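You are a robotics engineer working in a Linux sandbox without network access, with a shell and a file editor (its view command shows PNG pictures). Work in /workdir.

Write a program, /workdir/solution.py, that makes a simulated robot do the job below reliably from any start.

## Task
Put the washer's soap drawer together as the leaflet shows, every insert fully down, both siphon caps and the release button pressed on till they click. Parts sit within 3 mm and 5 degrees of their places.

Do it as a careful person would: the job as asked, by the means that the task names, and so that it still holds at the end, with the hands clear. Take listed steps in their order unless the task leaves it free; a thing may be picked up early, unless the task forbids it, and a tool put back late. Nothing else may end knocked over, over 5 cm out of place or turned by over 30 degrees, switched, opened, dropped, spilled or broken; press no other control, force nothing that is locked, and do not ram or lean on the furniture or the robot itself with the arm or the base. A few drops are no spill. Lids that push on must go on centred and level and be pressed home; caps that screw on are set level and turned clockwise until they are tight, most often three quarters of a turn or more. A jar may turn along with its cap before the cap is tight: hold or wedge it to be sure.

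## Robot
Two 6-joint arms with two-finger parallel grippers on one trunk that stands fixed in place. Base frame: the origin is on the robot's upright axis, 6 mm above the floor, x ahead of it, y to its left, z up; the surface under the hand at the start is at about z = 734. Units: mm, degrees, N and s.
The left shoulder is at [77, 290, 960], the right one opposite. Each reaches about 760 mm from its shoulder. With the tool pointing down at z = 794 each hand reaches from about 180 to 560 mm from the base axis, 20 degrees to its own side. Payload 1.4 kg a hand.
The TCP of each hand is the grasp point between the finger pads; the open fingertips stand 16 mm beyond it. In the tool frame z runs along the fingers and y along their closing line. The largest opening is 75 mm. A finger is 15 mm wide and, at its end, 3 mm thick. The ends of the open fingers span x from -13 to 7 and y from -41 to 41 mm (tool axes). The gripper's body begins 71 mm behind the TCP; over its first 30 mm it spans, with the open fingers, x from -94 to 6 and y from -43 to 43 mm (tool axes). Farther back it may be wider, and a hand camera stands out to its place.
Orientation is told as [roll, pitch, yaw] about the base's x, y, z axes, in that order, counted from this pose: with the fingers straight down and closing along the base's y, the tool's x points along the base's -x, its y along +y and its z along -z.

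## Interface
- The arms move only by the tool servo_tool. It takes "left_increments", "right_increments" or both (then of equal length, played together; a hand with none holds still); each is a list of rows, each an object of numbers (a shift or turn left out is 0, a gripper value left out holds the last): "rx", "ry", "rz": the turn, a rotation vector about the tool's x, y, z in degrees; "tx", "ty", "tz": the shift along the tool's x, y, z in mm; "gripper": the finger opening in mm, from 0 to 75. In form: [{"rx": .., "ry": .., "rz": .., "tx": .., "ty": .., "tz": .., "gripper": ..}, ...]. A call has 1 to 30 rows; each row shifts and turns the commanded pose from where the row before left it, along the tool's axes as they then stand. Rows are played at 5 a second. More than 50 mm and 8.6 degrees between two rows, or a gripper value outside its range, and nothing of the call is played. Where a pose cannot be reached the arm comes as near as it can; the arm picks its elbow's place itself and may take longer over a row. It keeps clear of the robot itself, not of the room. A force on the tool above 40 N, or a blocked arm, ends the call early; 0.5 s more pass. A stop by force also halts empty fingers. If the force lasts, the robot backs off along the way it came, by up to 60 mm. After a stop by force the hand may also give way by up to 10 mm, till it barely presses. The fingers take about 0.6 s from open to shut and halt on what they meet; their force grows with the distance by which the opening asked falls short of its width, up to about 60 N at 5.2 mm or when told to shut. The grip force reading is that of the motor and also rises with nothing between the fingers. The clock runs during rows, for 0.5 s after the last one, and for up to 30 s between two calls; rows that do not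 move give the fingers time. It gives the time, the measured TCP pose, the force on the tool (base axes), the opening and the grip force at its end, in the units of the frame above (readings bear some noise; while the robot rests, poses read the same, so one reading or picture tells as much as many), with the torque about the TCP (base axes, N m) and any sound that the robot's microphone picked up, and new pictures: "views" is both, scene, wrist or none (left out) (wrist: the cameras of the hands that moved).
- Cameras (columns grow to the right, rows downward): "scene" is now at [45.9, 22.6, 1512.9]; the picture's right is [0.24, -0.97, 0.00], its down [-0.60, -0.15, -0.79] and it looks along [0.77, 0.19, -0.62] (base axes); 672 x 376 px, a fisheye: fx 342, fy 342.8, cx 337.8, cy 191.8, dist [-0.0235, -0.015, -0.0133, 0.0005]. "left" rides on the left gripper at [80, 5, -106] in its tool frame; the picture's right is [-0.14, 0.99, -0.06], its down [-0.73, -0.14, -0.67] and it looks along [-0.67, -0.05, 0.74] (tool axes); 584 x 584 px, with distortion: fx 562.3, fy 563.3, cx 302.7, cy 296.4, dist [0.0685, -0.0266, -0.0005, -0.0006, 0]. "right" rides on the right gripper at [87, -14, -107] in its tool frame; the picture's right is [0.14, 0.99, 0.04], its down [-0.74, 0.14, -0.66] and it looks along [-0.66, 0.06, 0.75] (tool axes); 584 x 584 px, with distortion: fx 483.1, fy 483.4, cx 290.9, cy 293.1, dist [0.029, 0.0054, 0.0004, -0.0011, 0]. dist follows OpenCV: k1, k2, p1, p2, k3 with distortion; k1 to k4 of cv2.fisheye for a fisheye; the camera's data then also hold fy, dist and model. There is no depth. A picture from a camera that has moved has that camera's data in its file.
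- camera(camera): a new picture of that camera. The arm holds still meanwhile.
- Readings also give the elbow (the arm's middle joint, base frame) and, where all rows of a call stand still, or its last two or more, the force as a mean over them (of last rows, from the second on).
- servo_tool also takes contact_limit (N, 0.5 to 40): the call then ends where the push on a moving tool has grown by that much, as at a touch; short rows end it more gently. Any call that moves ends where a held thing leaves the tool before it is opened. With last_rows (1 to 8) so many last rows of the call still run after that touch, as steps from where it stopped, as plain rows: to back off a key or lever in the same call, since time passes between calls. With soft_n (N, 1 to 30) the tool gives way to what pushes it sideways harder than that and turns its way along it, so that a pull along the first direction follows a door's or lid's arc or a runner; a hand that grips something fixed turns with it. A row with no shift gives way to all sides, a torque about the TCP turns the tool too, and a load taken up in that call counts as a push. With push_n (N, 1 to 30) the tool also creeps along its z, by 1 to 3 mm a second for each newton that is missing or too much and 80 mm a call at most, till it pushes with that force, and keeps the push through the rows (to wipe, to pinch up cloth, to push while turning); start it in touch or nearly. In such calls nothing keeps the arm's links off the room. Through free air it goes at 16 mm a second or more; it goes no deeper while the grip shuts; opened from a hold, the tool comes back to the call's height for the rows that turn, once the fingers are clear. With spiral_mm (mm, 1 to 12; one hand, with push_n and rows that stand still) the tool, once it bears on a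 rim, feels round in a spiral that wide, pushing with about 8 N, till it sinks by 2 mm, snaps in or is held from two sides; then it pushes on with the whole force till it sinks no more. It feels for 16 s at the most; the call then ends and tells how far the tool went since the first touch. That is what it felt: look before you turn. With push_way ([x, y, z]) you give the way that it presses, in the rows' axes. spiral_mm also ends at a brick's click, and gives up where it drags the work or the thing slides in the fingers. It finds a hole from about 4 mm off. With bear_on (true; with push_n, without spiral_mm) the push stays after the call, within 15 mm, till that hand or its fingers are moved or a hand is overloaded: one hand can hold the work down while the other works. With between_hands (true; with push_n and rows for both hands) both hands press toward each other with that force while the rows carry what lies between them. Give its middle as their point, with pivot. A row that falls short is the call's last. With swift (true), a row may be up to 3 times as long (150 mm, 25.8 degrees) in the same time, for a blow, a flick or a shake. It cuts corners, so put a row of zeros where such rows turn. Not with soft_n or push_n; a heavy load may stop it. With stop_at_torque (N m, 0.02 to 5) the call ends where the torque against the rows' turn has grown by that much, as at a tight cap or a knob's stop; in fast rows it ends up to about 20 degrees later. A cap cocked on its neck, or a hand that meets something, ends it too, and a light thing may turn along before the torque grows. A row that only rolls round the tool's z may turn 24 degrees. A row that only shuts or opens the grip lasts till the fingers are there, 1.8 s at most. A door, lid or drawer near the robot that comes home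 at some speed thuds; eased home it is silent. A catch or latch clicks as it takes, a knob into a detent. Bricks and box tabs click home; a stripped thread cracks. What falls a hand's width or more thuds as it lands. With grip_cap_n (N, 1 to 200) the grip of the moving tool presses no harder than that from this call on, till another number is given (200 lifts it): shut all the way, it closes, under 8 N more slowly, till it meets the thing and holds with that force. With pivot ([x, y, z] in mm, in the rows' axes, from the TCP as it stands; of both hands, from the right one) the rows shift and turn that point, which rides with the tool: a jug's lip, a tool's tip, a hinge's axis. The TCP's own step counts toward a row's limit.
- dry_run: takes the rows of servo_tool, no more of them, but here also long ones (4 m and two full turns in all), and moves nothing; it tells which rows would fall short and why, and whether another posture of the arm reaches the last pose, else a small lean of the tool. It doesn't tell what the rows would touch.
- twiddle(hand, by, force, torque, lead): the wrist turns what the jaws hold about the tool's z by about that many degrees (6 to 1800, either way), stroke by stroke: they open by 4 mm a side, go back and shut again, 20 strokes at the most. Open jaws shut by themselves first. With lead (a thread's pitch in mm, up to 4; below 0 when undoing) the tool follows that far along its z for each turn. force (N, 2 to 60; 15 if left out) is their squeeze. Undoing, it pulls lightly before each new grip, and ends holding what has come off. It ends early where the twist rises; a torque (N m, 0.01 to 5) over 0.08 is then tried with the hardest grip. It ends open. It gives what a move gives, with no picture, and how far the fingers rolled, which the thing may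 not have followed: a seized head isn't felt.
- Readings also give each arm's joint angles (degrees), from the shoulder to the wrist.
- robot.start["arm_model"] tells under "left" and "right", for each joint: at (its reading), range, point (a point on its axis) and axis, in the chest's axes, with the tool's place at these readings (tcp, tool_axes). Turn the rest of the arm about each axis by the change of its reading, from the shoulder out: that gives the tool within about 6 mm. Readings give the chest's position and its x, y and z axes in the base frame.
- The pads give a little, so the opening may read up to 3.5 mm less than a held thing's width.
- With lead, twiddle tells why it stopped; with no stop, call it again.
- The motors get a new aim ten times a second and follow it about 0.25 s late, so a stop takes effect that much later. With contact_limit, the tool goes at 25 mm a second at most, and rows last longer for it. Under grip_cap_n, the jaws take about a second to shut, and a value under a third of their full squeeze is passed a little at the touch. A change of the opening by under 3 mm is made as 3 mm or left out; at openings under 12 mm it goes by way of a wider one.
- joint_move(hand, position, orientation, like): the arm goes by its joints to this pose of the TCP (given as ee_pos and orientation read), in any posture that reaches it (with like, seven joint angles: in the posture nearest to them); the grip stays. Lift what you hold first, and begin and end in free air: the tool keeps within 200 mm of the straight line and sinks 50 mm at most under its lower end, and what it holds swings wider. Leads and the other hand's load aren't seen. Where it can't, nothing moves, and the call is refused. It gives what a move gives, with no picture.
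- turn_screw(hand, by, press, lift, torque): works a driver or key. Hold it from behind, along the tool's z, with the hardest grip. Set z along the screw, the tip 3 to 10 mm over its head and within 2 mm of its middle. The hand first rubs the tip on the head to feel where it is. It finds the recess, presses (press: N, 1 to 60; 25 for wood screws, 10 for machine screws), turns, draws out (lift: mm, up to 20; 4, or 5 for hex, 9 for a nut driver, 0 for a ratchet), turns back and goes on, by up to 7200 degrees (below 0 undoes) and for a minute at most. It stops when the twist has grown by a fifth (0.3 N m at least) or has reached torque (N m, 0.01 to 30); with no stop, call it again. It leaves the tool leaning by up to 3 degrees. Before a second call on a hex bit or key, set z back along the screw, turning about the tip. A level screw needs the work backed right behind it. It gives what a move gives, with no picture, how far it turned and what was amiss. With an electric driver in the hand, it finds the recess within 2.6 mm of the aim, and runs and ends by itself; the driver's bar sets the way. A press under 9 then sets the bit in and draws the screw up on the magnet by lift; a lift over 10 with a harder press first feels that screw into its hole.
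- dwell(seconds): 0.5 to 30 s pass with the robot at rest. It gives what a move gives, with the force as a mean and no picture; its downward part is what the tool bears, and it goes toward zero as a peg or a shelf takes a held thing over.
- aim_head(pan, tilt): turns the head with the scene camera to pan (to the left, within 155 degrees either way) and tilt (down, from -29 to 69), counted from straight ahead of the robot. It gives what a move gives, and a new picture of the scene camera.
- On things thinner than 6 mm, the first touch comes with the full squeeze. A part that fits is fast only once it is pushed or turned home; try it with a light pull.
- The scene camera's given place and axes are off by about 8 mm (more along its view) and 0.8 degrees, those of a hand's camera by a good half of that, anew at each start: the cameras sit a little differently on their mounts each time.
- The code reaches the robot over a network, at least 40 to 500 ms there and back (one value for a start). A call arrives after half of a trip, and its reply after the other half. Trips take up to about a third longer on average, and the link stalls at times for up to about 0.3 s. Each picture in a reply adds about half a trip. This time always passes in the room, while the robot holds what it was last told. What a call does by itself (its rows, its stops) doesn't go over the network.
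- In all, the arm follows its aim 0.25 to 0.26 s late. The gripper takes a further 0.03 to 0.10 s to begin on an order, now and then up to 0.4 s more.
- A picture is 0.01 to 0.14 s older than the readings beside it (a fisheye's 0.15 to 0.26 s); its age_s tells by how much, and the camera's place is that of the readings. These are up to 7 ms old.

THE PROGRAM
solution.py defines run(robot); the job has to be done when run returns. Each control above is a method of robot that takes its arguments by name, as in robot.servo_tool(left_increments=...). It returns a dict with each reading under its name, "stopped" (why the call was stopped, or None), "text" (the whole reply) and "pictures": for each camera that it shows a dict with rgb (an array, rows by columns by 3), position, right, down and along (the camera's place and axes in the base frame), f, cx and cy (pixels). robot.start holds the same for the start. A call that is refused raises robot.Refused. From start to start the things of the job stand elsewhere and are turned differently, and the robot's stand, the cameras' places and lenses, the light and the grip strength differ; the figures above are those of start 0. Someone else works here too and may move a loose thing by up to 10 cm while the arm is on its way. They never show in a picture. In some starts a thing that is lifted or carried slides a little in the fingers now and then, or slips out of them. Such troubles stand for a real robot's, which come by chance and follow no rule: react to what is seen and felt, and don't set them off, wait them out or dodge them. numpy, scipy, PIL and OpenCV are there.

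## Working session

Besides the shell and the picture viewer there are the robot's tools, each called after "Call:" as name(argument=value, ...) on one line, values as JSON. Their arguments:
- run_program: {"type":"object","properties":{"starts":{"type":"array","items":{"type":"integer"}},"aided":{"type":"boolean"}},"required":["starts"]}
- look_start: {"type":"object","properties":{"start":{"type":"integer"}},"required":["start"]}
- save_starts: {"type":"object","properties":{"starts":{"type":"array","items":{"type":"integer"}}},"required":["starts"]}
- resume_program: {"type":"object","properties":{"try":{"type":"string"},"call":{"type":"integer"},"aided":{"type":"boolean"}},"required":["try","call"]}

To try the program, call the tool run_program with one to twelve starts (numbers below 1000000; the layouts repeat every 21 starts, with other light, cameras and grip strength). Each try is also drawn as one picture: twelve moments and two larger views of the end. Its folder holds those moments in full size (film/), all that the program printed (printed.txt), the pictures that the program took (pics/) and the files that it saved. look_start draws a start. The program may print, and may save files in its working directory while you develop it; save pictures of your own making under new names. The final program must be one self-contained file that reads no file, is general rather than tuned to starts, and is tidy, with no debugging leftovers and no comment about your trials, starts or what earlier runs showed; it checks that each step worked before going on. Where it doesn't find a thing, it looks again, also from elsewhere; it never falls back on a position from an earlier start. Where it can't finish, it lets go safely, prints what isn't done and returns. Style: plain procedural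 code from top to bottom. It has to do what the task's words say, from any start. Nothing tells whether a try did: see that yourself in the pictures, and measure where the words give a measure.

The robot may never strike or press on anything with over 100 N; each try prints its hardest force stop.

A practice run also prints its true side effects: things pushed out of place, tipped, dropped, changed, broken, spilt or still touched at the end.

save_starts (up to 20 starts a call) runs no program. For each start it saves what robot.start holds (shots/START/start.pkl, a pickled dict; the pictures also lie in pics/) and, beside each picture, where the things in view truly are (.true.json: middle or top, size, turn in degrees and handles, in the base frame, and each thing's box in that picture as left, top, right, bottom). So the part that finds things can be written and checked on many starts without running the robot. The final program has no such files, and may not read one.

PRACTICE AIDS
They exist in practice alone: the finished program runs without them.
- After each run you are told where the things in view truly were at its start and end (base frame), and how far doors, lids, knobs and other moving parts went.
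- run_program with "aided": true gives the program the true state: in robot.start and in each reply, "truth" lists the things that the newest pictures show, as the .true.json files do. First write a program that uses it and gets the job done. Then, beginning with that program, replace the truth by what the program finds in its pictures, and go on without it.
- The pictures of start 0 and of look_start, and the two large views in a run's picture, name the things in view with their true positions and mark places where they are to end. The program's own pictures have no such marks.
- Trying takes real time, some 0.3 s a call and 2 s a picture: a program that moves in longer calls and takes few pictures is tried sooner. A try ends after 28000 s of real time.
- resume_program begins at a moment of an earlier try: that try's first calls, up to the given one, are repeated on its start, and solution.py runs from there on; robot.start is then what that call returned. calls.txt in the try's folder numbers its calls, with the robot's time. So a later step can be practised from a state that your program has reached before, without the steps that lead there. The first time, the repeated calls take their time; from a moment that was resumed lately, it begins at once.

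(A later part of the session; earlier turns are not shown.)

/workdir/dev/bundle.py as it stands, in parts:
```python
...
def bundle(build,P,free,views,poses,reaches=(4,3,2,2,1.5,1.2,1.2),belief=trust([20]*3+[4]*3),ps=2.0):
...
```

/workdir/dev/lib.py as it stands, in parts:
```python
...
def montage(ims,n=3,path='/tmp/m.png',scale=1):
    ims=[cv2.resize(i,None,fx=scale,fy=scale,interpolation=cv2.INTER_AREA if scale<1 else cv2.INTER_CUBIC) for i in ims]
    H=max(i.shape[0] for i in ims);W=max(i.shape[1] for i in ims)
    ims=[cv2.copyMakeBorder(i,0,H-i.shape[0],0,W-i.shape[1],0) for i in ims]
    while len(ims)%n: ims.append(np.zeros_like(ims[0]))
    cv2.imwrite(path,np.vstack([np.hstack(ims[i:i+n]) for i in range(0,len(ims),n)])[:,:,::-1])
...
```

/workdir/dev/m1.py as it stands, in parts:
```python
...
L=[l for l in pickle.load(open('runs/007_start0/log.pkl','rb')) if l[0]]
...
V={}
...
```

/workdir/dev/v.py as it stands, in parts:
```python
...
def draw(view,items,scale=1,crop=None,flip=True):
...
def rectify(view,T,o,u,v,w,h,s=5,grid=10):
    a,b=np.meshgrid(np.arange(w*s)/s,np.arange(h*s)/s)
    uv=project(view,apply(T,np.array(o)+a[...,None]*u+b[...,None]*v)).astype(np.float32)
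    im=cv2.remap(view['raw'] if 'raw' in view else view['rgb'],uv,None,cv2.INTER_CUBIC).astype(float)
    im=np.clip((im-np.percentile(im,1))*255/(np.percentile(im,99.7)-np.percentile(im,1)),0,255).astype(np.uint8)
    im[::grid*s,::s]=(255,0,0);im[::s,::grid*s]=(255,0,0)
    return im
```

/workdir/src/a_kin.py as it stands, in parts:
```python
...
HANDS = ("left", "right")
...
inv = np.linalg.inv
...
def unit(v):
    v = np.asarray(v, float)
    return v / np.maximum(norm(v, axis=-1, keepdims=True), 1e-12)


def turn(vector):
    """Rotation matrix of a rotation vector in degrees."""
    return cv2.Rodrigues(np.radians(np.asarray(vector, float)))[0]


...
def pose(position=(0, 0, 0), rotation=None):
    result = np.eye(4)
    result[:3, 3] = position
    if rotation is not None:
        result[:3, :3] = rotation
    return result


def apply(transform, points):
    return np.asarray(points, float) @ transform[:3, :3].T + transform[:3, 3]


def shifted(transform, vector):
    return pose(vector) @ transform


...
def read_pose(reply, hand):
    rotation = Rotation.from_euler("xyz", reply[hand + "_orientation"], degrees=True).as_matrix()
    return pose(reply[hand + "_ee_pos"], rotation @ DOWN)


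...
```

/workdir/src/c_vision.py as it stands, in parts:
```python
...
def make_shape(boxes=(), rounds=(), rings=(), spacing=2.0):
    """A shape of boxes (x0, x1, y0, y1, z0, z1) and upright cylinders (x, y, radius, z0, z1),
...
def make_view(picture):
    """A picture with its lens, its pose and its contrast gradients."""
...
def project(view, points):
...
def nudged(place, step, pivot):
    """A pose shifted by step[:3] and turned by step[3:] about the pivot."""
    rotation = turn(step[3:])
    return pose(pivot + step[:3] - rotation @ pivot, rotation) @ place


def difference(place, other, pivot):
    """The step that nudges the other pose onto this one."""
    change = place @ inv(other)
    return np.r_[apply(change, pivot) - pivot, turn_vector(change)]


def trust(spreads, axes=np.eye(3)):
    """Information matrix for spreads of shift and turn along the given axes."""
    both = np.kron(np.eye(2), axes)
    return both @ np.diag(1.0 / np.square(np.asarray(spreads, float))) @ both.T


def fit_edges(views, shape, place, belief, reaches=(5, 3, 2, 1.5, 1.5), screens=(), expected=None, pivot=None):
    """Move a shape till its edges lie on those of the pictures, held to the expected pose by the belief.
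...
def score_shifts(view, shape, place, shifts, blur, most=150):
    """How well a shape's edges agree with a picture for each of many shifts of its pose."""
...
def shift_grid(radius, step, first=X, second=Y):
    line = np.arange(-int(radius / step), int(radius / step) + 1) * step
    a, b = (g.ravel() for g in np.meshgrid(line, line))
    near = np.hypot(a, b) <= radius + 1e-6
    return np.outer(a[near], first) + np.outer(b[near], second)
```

View /tmp/m.png

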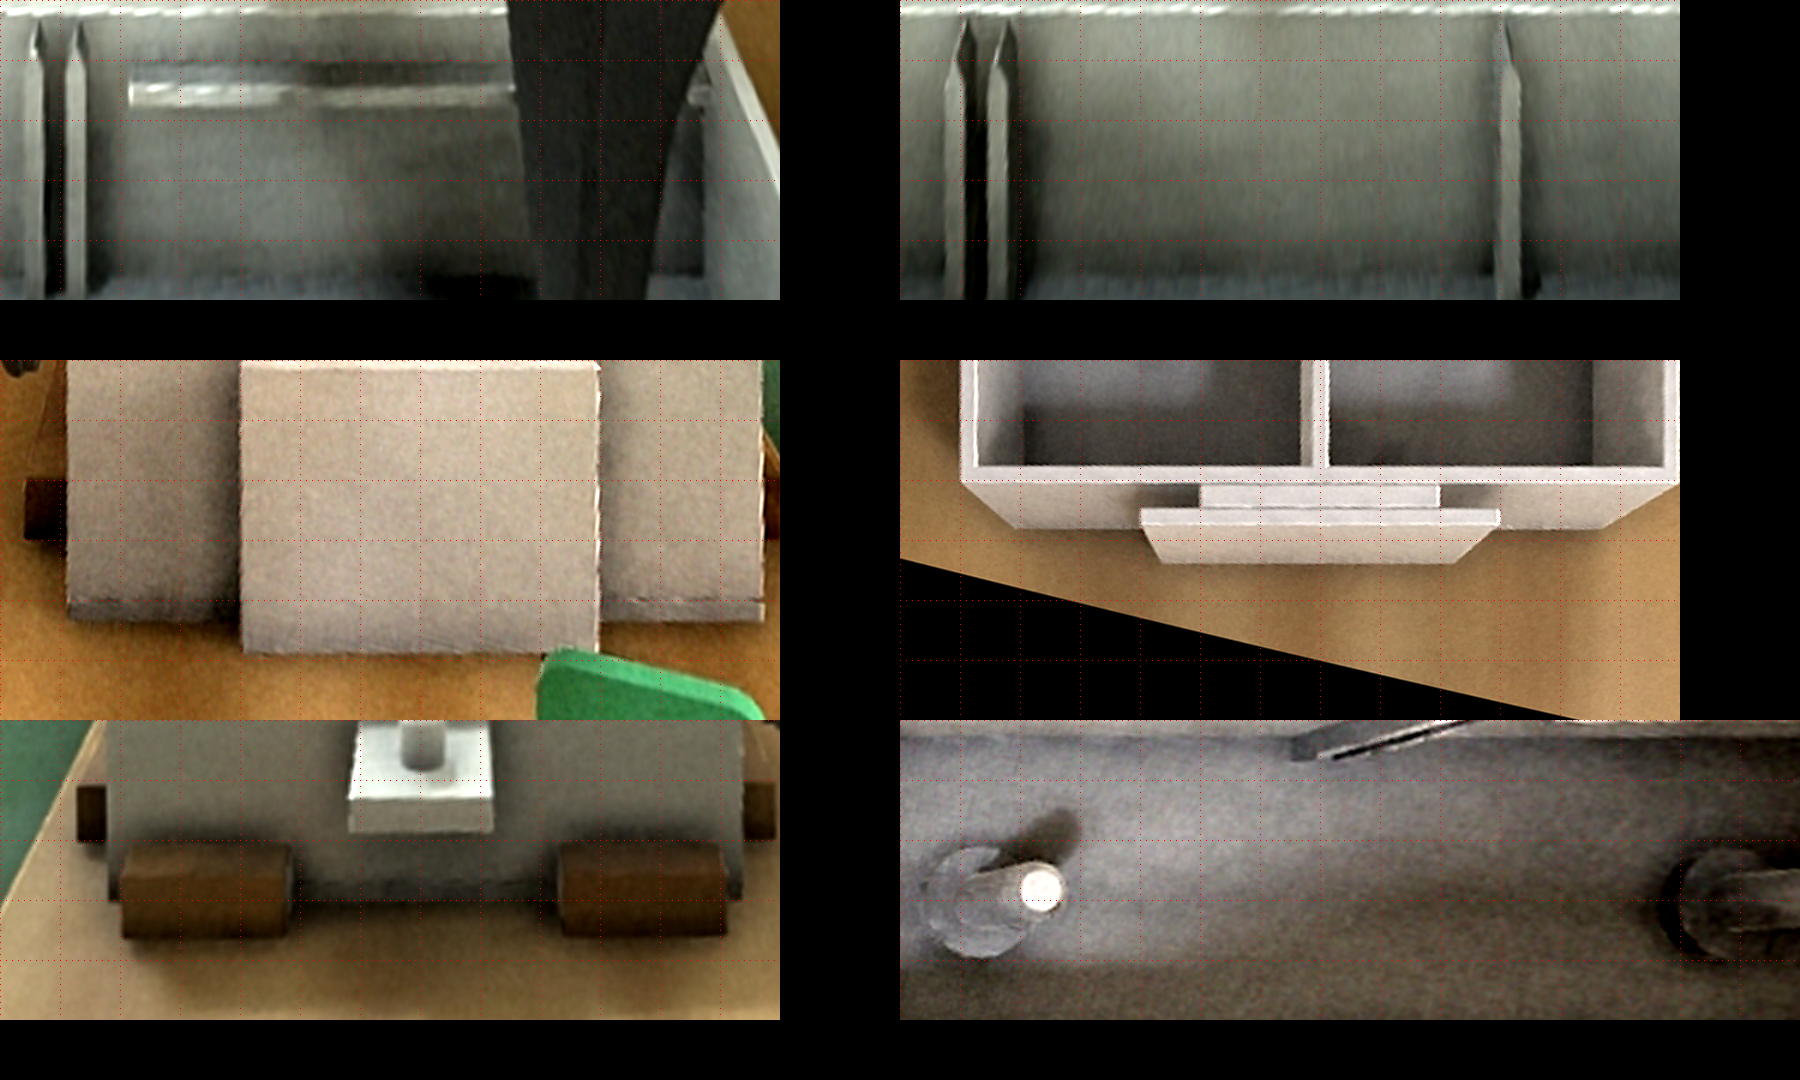

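```bash
cd /workdir; cat > dev/m3.py <<'E'
exec(open('/workdir/dev/bundle.py').read())
dp=pickle.load(open('/tmp/dp2.pkl','rb'));ids=[i for i in dp if i not in(9,27)]
def build(p):
    globals().update({'_'+k:v for k,v in p.items()})
    B=[(-110,110,-60,60,0,3),(-110,-107,-60,60,3,48),(107,110,-60,60,3,48),(-107,107,-60,-57,3,48),(-107,107,57,60,3,48),(-107,107,-1.5,1.5,3,48),
       (_rn,-110,-_rny,_rny,_rz0,_rz),(_rh,_rn,-_rhy,_rhy,_rz0,_rz),(110,_tx,-_ty,_ty,_tz0,_tz1)]
    for c,lane,pair in ((_dv,1,1),(_gt,-1,1),(_st,-1,0)):
        for x in ((c-_gap-1.5,c+_gap+1.5) if pair else (c,)):
            for y0,y1 in ((1.5,1.5+_rib),(57-_rib,57)): B.append((x-1.5,x+1.5,*sorted((lane*y0,lane*y1)),3,_ribz))
    B+=[(_l0,_l1,1.5,1.5+_lw,_lz0,_lz1),(_l0,_l1,57-_lw,57,_lz0,_lz1)]
    for s in (-1,1):
        B.append((110.6,_bx,*sorted((s*_by0,s*_by1)),0,_bz))
        for a,b in((_b0,_b1),(_b2,_b3)):B.append((a,b,*sorted((s*60.6,s*_bw)),0,_bz))
    R=[(x,_cy,_cr,3,_cz) for x in (_c1,_c2)]+[(x,_cy,_ur,_cz,_uz) for x in (_c1,_c2)]+[(_sx,_sy,_sr,_tz1,_sz)]
    return make_shape(B,R,spacing=1.507)
P=dict(rn=-114,rny=20,rz0=0.5,rz=47.8,rh=-117,rhy=30,tx=140,ty=12,tz0=31,tz1=37,dv=-0.5,gt=-25,st=61,gap=2,rib=4,ribz=43,l0=12,l1=105,lw=3,lz0=36,lz1=40,bx=119,by0=22,by1=48,bz=10,b0=-88,b1=-52,b2=52,b3=88,bw=69,cy=29.25,cr=9,cz=6,c1=-56,c2=65,ur=4,uz=25,sx=126,sy=0,sr=4,sz=45)
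P,ps=bundle(build,P,list(P),[V[i] for i in ids],[dp[i]@pose((-10.3,0,0)) for i in ids],(6,5,4,4,3,3,2,2,1.5,1.2),ps=4)
dp=dict(zip(ids,ps));pickle.dump(dp,open('dev/dp3.pkl','wb'))
S=build(P)
def cr(i,pt):
    im=draw(V[i],[(S,dp[i])],3,flip=False);c=(project(V[i],apply(dp[i],pt))*3).astype(int).clip(260,1752-260);return im[c[1]-260:c[1]+260,c[0]-260:c[0]+260][::-1,::-1]
montage([cr(3,(100,10,35)),cr(5,(100,10,35)),cr(24,(-80,10,35))],3)
E
time python3 dev/m3.py
```

```text
rn=-114.18(0.06), rny=19.94(0.11), rz0=0.62(0.15), rz=48.09(0.08), rh=-117.08(0.04), rhy=29.95(0.04), tx=140.10(0.07), ty=12.08(0.04), tz0=30.52(0.16), tz1=36.07(0.10), dv=0.08(0.04), gt=-24.96(0.04), st=60.60(0.06), gap=1.91(0.02), rib=3.94(0.02), ribz=45.82(0.12), l0=11.62(0.22), l1=103.70(0.61), lw=4.39(0.03), lz0=38.01(0.10), lz1=41.15(0.09), bx=120.83(0.08), by0=25.24(0.09), by1=48.24(0.31), bz=11.98(0.09), b0=-89.84(0.11), b1=-50.49(0.13), b2=50.36(0.11), b3=89.85(0.12), bw=71.03(0.03), cy=29.39(0.04), cr=8.83(0.05), cz=7.79(0.11), c1=-58.04(0.08), c2=65.10(0.08), ur=4.42(0.04), uz=25.58(0.25), sx=128.24(0.11), sy=-0.02(0.10), sr=3.84(0.07), sz=44.49(0.22)
real	2m27.873s
user	2m40.092s
sys	0m3.455s
```

View /tmp/m.png

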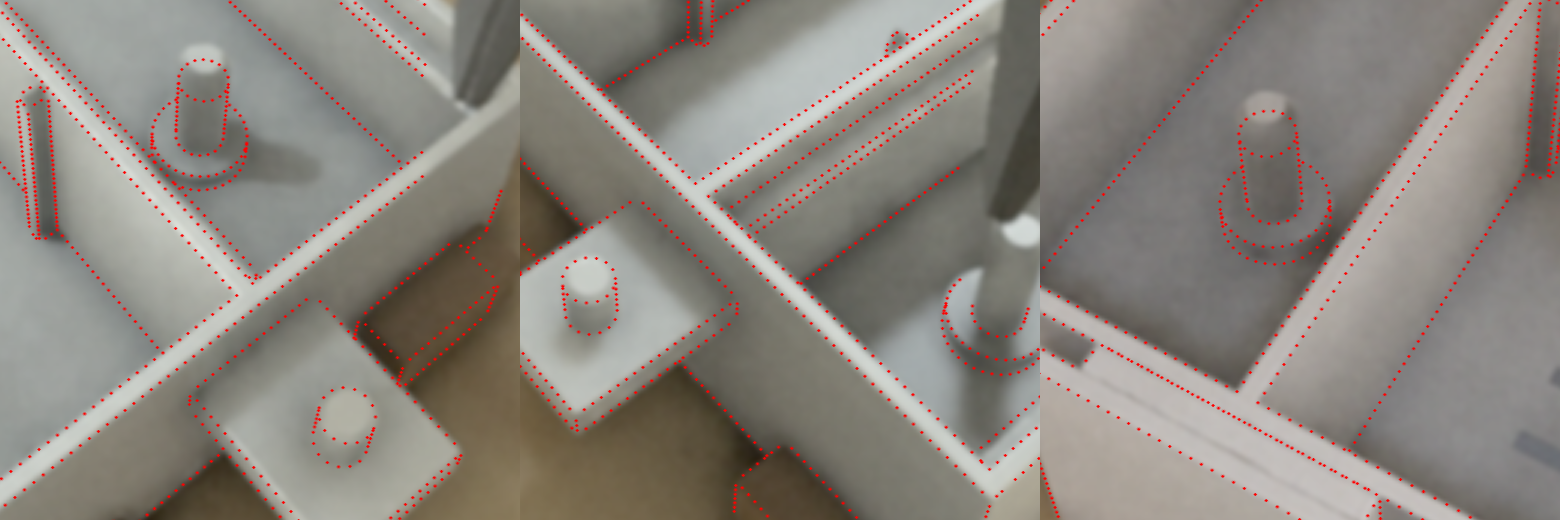

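```bash
cd /workdir
cat > dev/m4.py <<'E'
exec(open('/workdir/dev/bundle.py').read())
def G(p): globals().update({'_'+k:v for k,v in p.items()})
def plate(p):
    G(p);return make_shape([(-_t,_t,-27,27,0,_h),(-_t,_t,-_w,_w,_h,_H)],spacing=1.507)
def strainer(p):
    G(p);return make_shape([(-_a,_a,-27,27,0,2),(-_a,-_a+_t,-27,27,2,_h),(_a-_t,_a,-27,27,2,_h),(-_a+_t,_a-_t,-27,-27+_t,2,_h),(-_a+_t,_a-_t,27-_t,27,2,_h),(-_c,_c,-27+_t,27-_t,_cz,_h),(-_u,_u,-_w,_w,_h,_H)],spacing=1.507)
def grille(p):
    G(p);xs=[0,_s,_s+_g,_s+_p,_s+_p+_g,_s+2*_p,_s+2*_p+_g,50.5]
    B=[(-50.5,50.5,_e,_W,0,_h),(-50.5,50.5,-_W,-_e,0,_h),(-_l,_l,-_w,_w,_h,_H)]+[(*sorted((s*a,s*b)),-_e,_e,0,_h) for s in(-1,1) for a,b in zip(xs[::2],xs[1::2])]
    return make_shape(B,spacing=1.507)
def panel(p):
    G(p);B=[(-_t,0,-75,75,0,_H),(0,_d,-_o,_o,_z0,_z1)]
    for s in(-1,1):B+=[(0,_d,*sorted((s*_i,s*_o)),0,_z0),(_g,_d,*sorted((s*_l,s*_i)),0,_z0)]
    return make_shape(B,spacing=1.507)
J={'plate':(plate,dict(t=1.5,h=40,w=12,H=62),(420,195,745),-105,[34,36,37,38,39,9]),
 'strainer':(strainer,dict(a=22,t=2.5,h=38,c=2,cz=32,u=2.01,w=12,H=62),(394,-291,745),13,[11,12,13,14,15]),
 'grille':(grille,dict(s=24,g=4,p=8,e=19,W=27,h=5,l=16,w=6,H=23),(547,-324,745),18,[16,17,18]),
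 'panel':(panel,dict(t=13,H=66,d=7.5,o=35,z0=48,z1=52,i=31,g=4,l=22),(522,335,745),139,[28,29,30,31,32,33])}
ims=[];out={}
for n in sys.argv[1:]:
    b,P,pos,yaw,ids=J[n];S=b(P);D=pose(pos,turn(Z*yaw));ps=[]
    for i in ids:
        v=V[i];Gd=shift_grid(30,1.,*v['pose'][:3,:2].T);C=[]
        E=D if v['hand']=='left' else nudged(D,np.array([0,9,5,.3,-2,-1.6]),v['tool'][:3,3])
        for d in (-12,-6,0,6,12):
            Q=shifted(E,v['pose'][:3,2]*d);s=score_shifts(v,S,Q,Gd,3);C.append((s.max(),shifted(Q,Gd[s.argmax()])))
        f=max([fit_edges([v],S,c[1],trust([5]*3+[1]*3)) for c in C],key=lambda f:f['score']);ps.append(f['pose'])
    print(n);P,ps=bundle(b,P,list(P),[V[i] for i in ids],ps,(5,5,4,4,3,3,2,2,1.5),trust([5]*3+[1]*3),4)
    out[n]=dict(zip(ids,ps))
    if n=='panel':
        ims+=[draw(V[i],[(b(P),p)],1.5,500) for i,p in list(zip(ids,ps))[:3]]
        ims+=[rectify(V[29],ps[1],(P['d'],-40,70),Y,-Z,80,80,6)]
    else: ims+=[draw(V[i],[(b(P),p)],2,500) for i,p in list(zip(ids,ps))[:2 if n=='strainer' else 1]]
montage(ims,4,scale=.9)
E
time python3 dev/m4.py plate strainer grille panel
```

```text
plate
t=1.46(0.05), h=38.49(0.35), w=11.77(0.06), H=62.43(0.47)
strainer
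a=21.57(0.04), t=2.91(0.04), h=35.82(0.27), c=2.11(0.45), cz=35.05(1.41), u=1.92(0.05), w=11.46(0.09), H=63.48(0.37)
grille
s=24.16(0.05), g=3.83(0.05), p=8.02(0.03), e=19.07(0.07), W=27.35(0.07), h=4.89(0.10), l=15.98(0.11), w=5.79(0.07), H=21.67(0.19)
panel
t=12.67(0.07), H=65.34(0.29), d=7.54(0.05), o=35.17(0.06), z0=47.44(0.35), z1=52.53(0.33), i=31.00(4.00), g=5.74(0.27), l=22.24(0.05)
real	0m14.585s
user	0m14.975s
sys	0m1.383s
```

View /tmp/m.png

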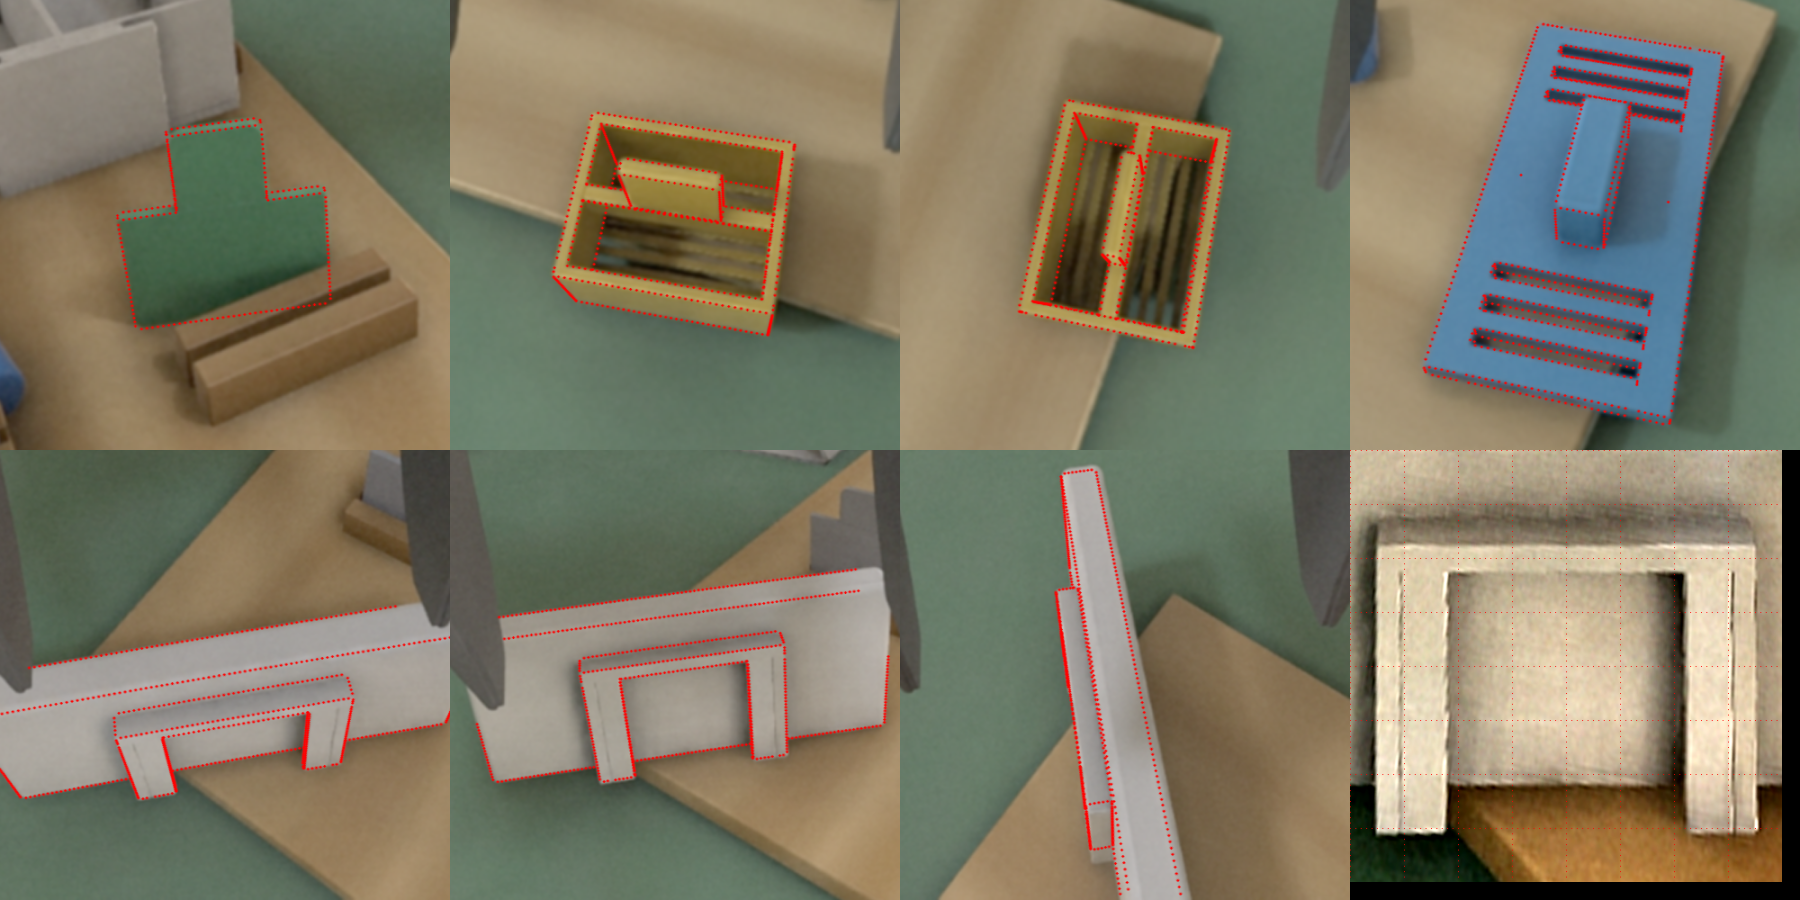

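```bash
cd /workdir
cat > dev/m5.py <<'E'
exec(open('/workdir/dev/bundle.py').read())
def G(p): globals().update({'_'+k:v for k,v in p.items()})
def wire(segs):
    pts=[];tan=[]
    for a,b,n in segs:
        a=np.array(a,float);b=np.array(b,float);pts+=list(np.linspace(a,b,n+2)[1:-1]);tan+=[unit(b-a)]*n
    return {'boxes':np.zeros((0,6)),'rounds':np.zeros((0,5)),'points':np.array(pts),'tangents':np.array(tan)}
def fing(p,gap=75):
    G(p);S=[]
    for s in(-1,1):
        f=lambda x,y,z:(x,s*(gap/2+y),z)
        S+=[(f(_x0,_y0,15),f(_x1,_y1,-30),40),(f(6,_t0,15),f(6,_t1,-6),14),(f(6,_t2,-12),f(6,_t3,-40),20),(f(6,0,_zt),f(-3,0,_zt),6),(f(6,_i0,15),f(6,_i1,-40),20)]
    return wire(S)
VS=[];TS=[]
for s in list(range(23))+[42]:
    d=pickle.load(open(f'shots/{s}/start.pkl','rb'))
    for h in HANDS:
        v=make_view(d['pictures'][h]);v['pose']=inv(read_pose(d,h))@v['pose'];VS.append(v)
P=dict(x0=-4,y0=0,x1=-47,y1=1,t0=2.5,t1=7,t2=10,t3=22,zt=16,i0=0,i1=1)
for rnd in range(2):
    S=fing(P);ps=[]
    for v in VS:
        Gd=shift_grid(10,.5,*v['pose'][:3,:2].T);C=[]
        for d in np.arange(-10,11,2.):
            Q=pose(v['pose'][:3,2]*d);s=score_shifts(v,S,Q,Gd,3);C.append((s.max(),shifted(Q,Gd[s.argmax()])))
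        v.pop('maps');ps.append(max(C,key=lambda c:c[0])[1])
    P,ps=bundle(fing,P,[k for k in P if k not in('y0','zt')],VS,ps,(8,6,5,4,3,2,2,1.5),trust([3]*3+[.3]*3),3)
E=np.array([difference(p,np.eye(4),np.array([0,0,10])) for p in ps]);print(E.mean(0),E.std(0));print(np.array([fit_edges([v],fing(P),p,trust([3]*3+[.3]*3),())['score'] for v,p in zip(VS,ps)]))
montage([draw(VS[i],[(fing(P),ps[i])])[100:480] for i in (0,1,10)],3)
for i in range(40,47):
    v=make_view(L[i][3]['pictures']['left']);v['pose']=inv(V[i]['tool'])@v['pose'];g=L[i][3]['left_finger_gap']
    f=fit_edges([v],fing(P,g),ps[0],trust([3]*3+[.3]*3));print(g,f['score'].round(2),difference(f['pose'],np.eye(4),np.array([0,0,10])))
E
time python3 dev/m5.py
```

```text
x0=-8.11(0.19), x1=-46.55(0.53), y1=1.97(0.14), t0=3.22(0.13), t1=6.94(0.14), t2=8.33(0.19), t3=20.04(0.19), i0=-0.45(0.10), i1=2.79(0.10)
x0=-8.09(0.19), x1=-46.59(0.53), y1=1.98(0.14), t0=3.23(0.13), t1=6.95(0.14), t2=8.34(0.19), t3=20.05(0.19), i0=-0.44(0.10), i1=2.79(0.10)
[-1.07  0.65 -0.82  0.02 -0.   -0.03] [3.55 2.84 4.14 0.24 0.18 0.17]
[0.79 0.81 0.84 0.78 0.8  0.8  0.78 0.5  0.81 0.78 0.8  0.82 0.78 0.8  0.82 0.81 0.79 0.82 0.81 0.75 0.8  0.8  0.82 0.81 0.78 0.82 0.75 0.84 0.81 0.8  0.78 0.82 0.8  0.8  0.79 0.79 0.85 0.78 0.84
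 0.8  0.8  0.76 0.82 0.83 0.83 0.79 0.84 0.78]
60.0 0.77 [ 0.31 -2.93  2.37 -0.35 -0.06 -0.16]
45.0 0.77 [ 0.25 -2.86  2.62 -0.36  0.01 -0.16]
30.0 0.75 [ 0.03 -3.    3.05 -0.37  0.   -0.15]
16.0 0.75 [-0.61 -3.07  4.09 -0.36  0.03 -0.13]
8.0 0.72 [-0.67 -3.04  4.01 -0.4   0.05 -0.21]
0.0 0.4 [-1.88 -3.24  2.66 -0.29 -0.09 -0.05]
74.5 0.79 [ 0.56 -2.94  2.23 -0.36 -0.06 -0.13]
real	0m31.555s
user	0m34.215s
sys	0m1.751s
```

View /tmp/m.png

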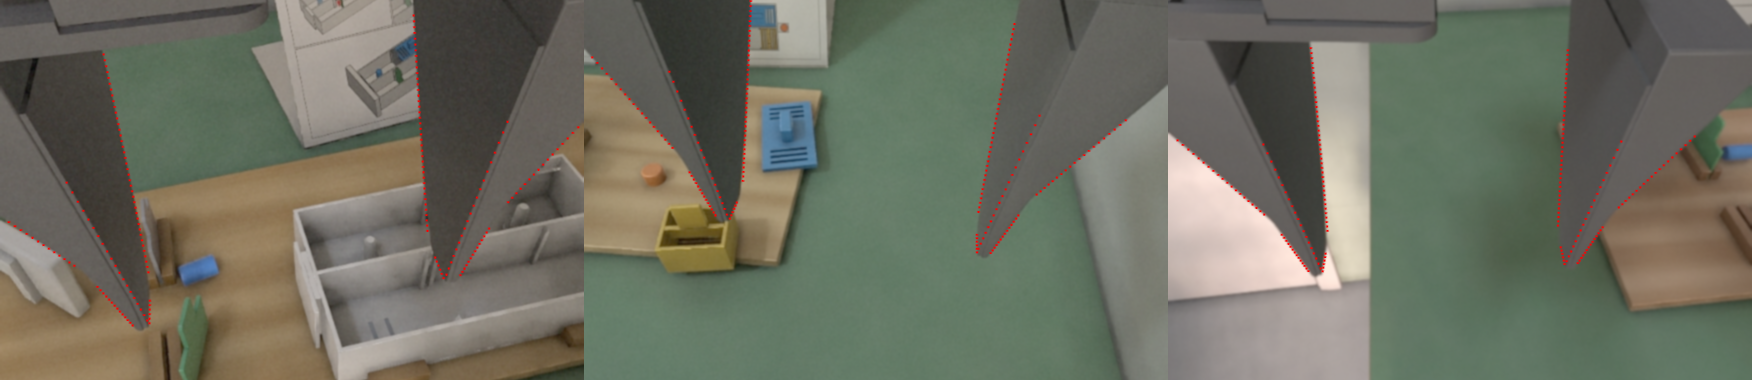

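```bash
cd /workdir && ls -la . src dev runs shots | head -120 && cat src/a_kin.py
```

```text
.:
total 48
drwxr-xr-x  8 agent agent 4096 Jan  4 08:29 .
drwxr-xr-x 22 root  root  4096 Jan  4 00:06 ..
drwxr-xr-x  2 agent agent 4096 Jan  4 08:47 dev
drwxr-xr-x  2 agent agent 4096 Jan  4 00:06 pics
drwxr-xr-x  9 agent agent 4096 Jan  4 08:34 runs
drwxr-xr-x 26 agent agent 4096 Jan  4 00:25 shots
-rw-r--r--  1 agent agent 7570 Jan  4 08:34 solution.py
drwxr-xr-x  2 agent agent 4096 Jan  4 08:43 src
drwxr-xr-x  3 agent agent 4096 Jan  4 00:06 start0
-rw-r--r--  1 agent agent  511 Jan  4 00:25 survey.py

dev:
total 80
drwxr-xr-x 2 agent agent 4096 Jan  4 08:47 .
drwxr-xr-x 8 agent agent 4096 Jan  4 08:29 ..
-rw-r--r-- 1 agent agent 1629 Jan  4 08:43 bundle.py
-rw-r--r-- 1 agent agent 2552 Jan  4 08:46 dp3.pkl
-rw-r--r-- 1 agent agent 1270 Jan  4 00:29 k0.py
-rw-r--r-- 1 agent agent  827 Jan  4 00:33 k1.py
-rw-r--r-- 1 agent agent 1122 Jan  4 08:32 k2.py
-rw-r--r-- 1 agent agent  525 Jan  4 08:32 k3.py
-rw-r--r-- 1 agent agent  741 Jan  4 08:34 k4.py
-rw-r--r-- 1 agent agent  714 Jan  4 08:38 k5.py
-rw-r--r-- 1 agent agent 1641 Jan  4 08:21 lib.py
-rw-r--r-- 1 agent agent 1718 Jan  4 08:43 m1.py
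-rw-r--r-- 1 agent agent  869 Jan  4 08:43 m2.py
-rw-r--r-- 1 agent agent 1783 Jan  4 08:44 m3.py
-rw-r--r-- 1 agent agent 2280 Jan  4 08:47 m4.py
-rw-r--r-- 1 agent agent 1899 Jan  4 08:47 m5.py
-rw-r--r-- 1 agent agent 1438 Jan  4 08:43 v.py
-rw-r--r-- 1 agent agent 3561 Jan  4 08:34 x_fric.py
-rw-r--r-- 1 agent agent 3695 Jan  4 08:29 x_grip.py
-rw-r--r-- 1 agent agent 3834 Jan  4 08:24 x_photo.py

runs:
total 36
drwxr-xr-x 9 agent agent 4096 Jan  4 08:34 .
drwxr-xr-x 8 agent agent 4096 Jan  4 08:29 ..
drwxr-xr-x 3 agent agent 4096 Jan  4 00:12 002_start1
drwxr-xr-x 4 agent agent 4096 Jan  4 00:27 004_start0
drwxr-xr-x 4 agent agent 4096 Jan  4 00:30 005_start0
drwxr-xr-x 4 agent agent 4096 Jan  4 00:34 006_start0
drwxr-xr-x 4 agent agent 4096 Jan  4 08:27 007_start0
drwxr-xr-x 4 agent agent 4096 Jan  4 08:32 008_start21
drwxr-xr-x 4 agent agent 4096 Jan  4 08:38 009_start21

shots:
total 104
drwxr-xr-x 26 agent agent 4096 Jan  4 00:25 .
drwxr-xr-x  8 agent agent 4096 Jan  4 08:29 ..
drwxr-xr-x  3 agent agent 4096 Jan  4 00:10 0
drwxr-xr-x  3 agent agent 4096 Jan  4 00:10 1
drwxr-xr-x  3 agent agent 4096 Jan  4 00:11 10
drwxr-xr-x  3 agent agent 4096 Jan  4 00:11 11
drwxr-xr-x  3 agent agent 4096 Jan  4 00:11 12
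drwxr-xr-x  3 agent agent 4096 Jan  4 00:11 13
drwxr-xr-x  3 agent agent 4096 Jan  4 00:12 14
drwxr-xr-x  3 agent agent 4096 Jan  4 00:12 15
drwxr-xr-x  3 agent agent 4096 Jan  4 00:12 16
drwxr-xr-x  3 agent agent 4096 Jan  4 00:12 17
drwxr-xr-x  3 agent agent 4096 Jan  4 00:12 18
drwxr-xr-x  3 agent agent 4096 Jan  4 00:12 19
drwxr-xr-x  3 agent agent 4096 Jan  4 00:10 2
drwxr-xr-x  3 agent agent 4096 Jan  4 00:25 20
drwxr-xr-x  3 agent agent 4096 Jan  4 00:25 21
drwxr-xr-x  3 agent agent 4096 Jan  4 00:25 22
drwxr-xr-x  3 agent agent 4096 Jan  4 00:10 3
drwxr-xr-x  3 agent agent 4096 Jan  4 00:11 4
drwxr-xr-x  3 agent agent 4096 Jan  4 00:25 42
drwxr-xr-x  3 agent agent 4096 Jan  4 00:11 5
drwxr-xr-x  3 agent agent 4096 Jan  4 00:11 6
drwxr-xr-x  3 agent agent 4096 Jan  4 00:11 7
drwxr-xr-x  3 agent agent 4096 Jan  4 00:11 8
drwxr-xr-x  3 agent agent 4096 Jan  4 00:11 9

src:
total 28
drwxr-xr-x 2 agent agent  4096 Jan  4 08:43 .
drwxr-xr-x 8 agent agent  4096 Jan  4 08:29 ..
-rw-r--r-- 1 agent agent  4009 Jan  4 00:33 a_kin.py
-rw-r--r-- 1 agent agent 13549 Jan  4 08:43 c_vision.py
import cv2
import numpy as np
from scipy import ndimage
from scipy.spatial.transform import Rotation

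# ---------------------------------------------------------------------------
# Poses (4 x 4 matrices; mm and degrees) and the arms' kinematics
# ---------------------------------------------------------------------------
X, Y, Z = np.eye(3)
HANDS = ("left", "right")
SIDE = {"left": 1.0, "right": -1.0}
DOWN = np.diag([-1.0, 1.0, -1.0])
JOINT_LOW = np.array([-140.0, -88.0, 2.0, -88.0, -88.0, -118.0])
JOINT_HIGH = np.array([140.0, 118.0, 175.0, 88.0, 88.0, 118.0])
WRIST_IN_TOOL = np.array([-44.0, 0.0, -166.3])
inv = np.linalg.inv
norm = np.linalg.norm


def unit(v):
    v = np.asarray(v, float)
    return v / np.maximum(norm(v, axis=-1, keepdims=True), 1e-12)


def turn(vector):
    """Rotation matrix of a rotation vector in degrees."""
    return cv2.Rodrigues(np.radians(np.asarray(vector, float)))[0]


def turn_vector(rotation):
    return Rotation.from_matrix(rotation[:3, :3]).as_rotvec(degrees=True)


def angle_between(a, b):
    return float(np.degrees(np.arccos(np.clip(unit(a) @ unit(b), -1, 1))))


def turn_onto(a, b):
    """The smallest rotation that takes direction a to direction b."""
    axis = np.cross(a, b)
    if norm(axis) < 1e-9:
        axis = np.cross(a, X if abs(unit(a)[0]) < 0.9 else Y)
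    return turn(unit(axis) * angle_between(a, b))


def pose(position=(0, 0, 0), rotation=None):
    result = np.eye(4)
    result[:3, 3] = position
    if rotation is not None:
        result[:3, :3] = rotation
    return result


def apply(transform, points):
    return np.asarray(points, float) @ transform[:3, :3].T + transform[:3, 3]


def shifted(transform, vector):
    return pose(vector) @ transform


def forward(hand, q):
    """Tool pose for six joint angles, each counted about the base's own axes."""
    heading = turn(Z * q[0])
    upper = heading @ turn(Y * q[1])
    fore = heading @ turn(Y * (q[1] + q[2] - 90))
    wrist = heading @ turn(Y * (q[1] + q[2] + q[3] - 180))
    rotation = wrist @ turn(X * q[4]) @ turn(Z * q[5]) @ DOWN
    position = (np.array([60, 300 * SIDE[hand], 960]) + heading @ (20, 0, 0) + upper @ (0, 0, 264)
                + fore @ (245, 0, 60) + wrist @ (0, 0, -74) - rotation @ WRIST_IN_TOOL)
    return pose(position, rotation)


def inverse(hand, tools):
    """Joint angles for one tool pose or a stack of them; NaN beyond the arm's length."""
    rotation = tools[..., :3, :3]
    w = tools[..., :3, 3] + rotation @ WRIST_IN_TOOL - (60, 300 * SIDE[hand], 960)
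    heading = np.arctan2(w[..., 1], w[..., 0])
    c, s = np.cos(heading)[..., None], np.sin(heading)[..., None]
    m = rotation @ DOWN
    ahead, left, up = c * m[..., 0, :] + s * m[..., 1, :], c * m[..., 1, :] - s * m[..., 0, :], m[..., 2, :]
    pitch = np.arctan2(ahead[..., 2], up[..., 2])
    sway = -np.arcsin(np.clip(left[..., 2], -1, 1))
    roll = np.arctan2(left[..., 0], left[..., 1])
    out = np.hypot(w[..., 0], w[..., 1]) - 20 + 74 * np.sin(pitch)
    high = w[..., 2] + 74 * np.cos(pitch)
    fore = np.hypot(245, 60)
    cosine = (out ** 2 + high ** 2 - 264 ** 2 - fore ** 2) / (2 * 264 * fore)
    bend = np.arccos(np.where(np.abs(cosine) <= 1, cosine, np.nan))
    shoulder = np.arctan2(out, high) - np.arctan2(fore * np.sin(bend), 264 + fore * np.cos(bend))
    elbow = bend + np.arctan2(60, 245)
    return np.degrees(np.stack([heading, shoulder, elbow, pitch + np.pi - shoulder - elbow, sway, roll], -1))


def read_pose(reply, hand):
    rotation = Rotation.from_euler("xyz", reply[hand + "_orientation"], degrees=True).as_matrix()
    return pose(reply[hand + "_ee_pos"], rotation @ DOWN)


def jacobian(hand, q):
    """Shift (mm) and turn (degrees) of the tool for one degree of each joint."""
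    here = forward(hand, q)
    columns = []
    for step in np.eye(6) * 0.01:
        there = forward(hand, q + step)
        columns.append(np.r_[there[:3, 3] - here[:3, 3], turn_vector(there @ inv(here))] / 0.01)
    return np.array(columns).T
```

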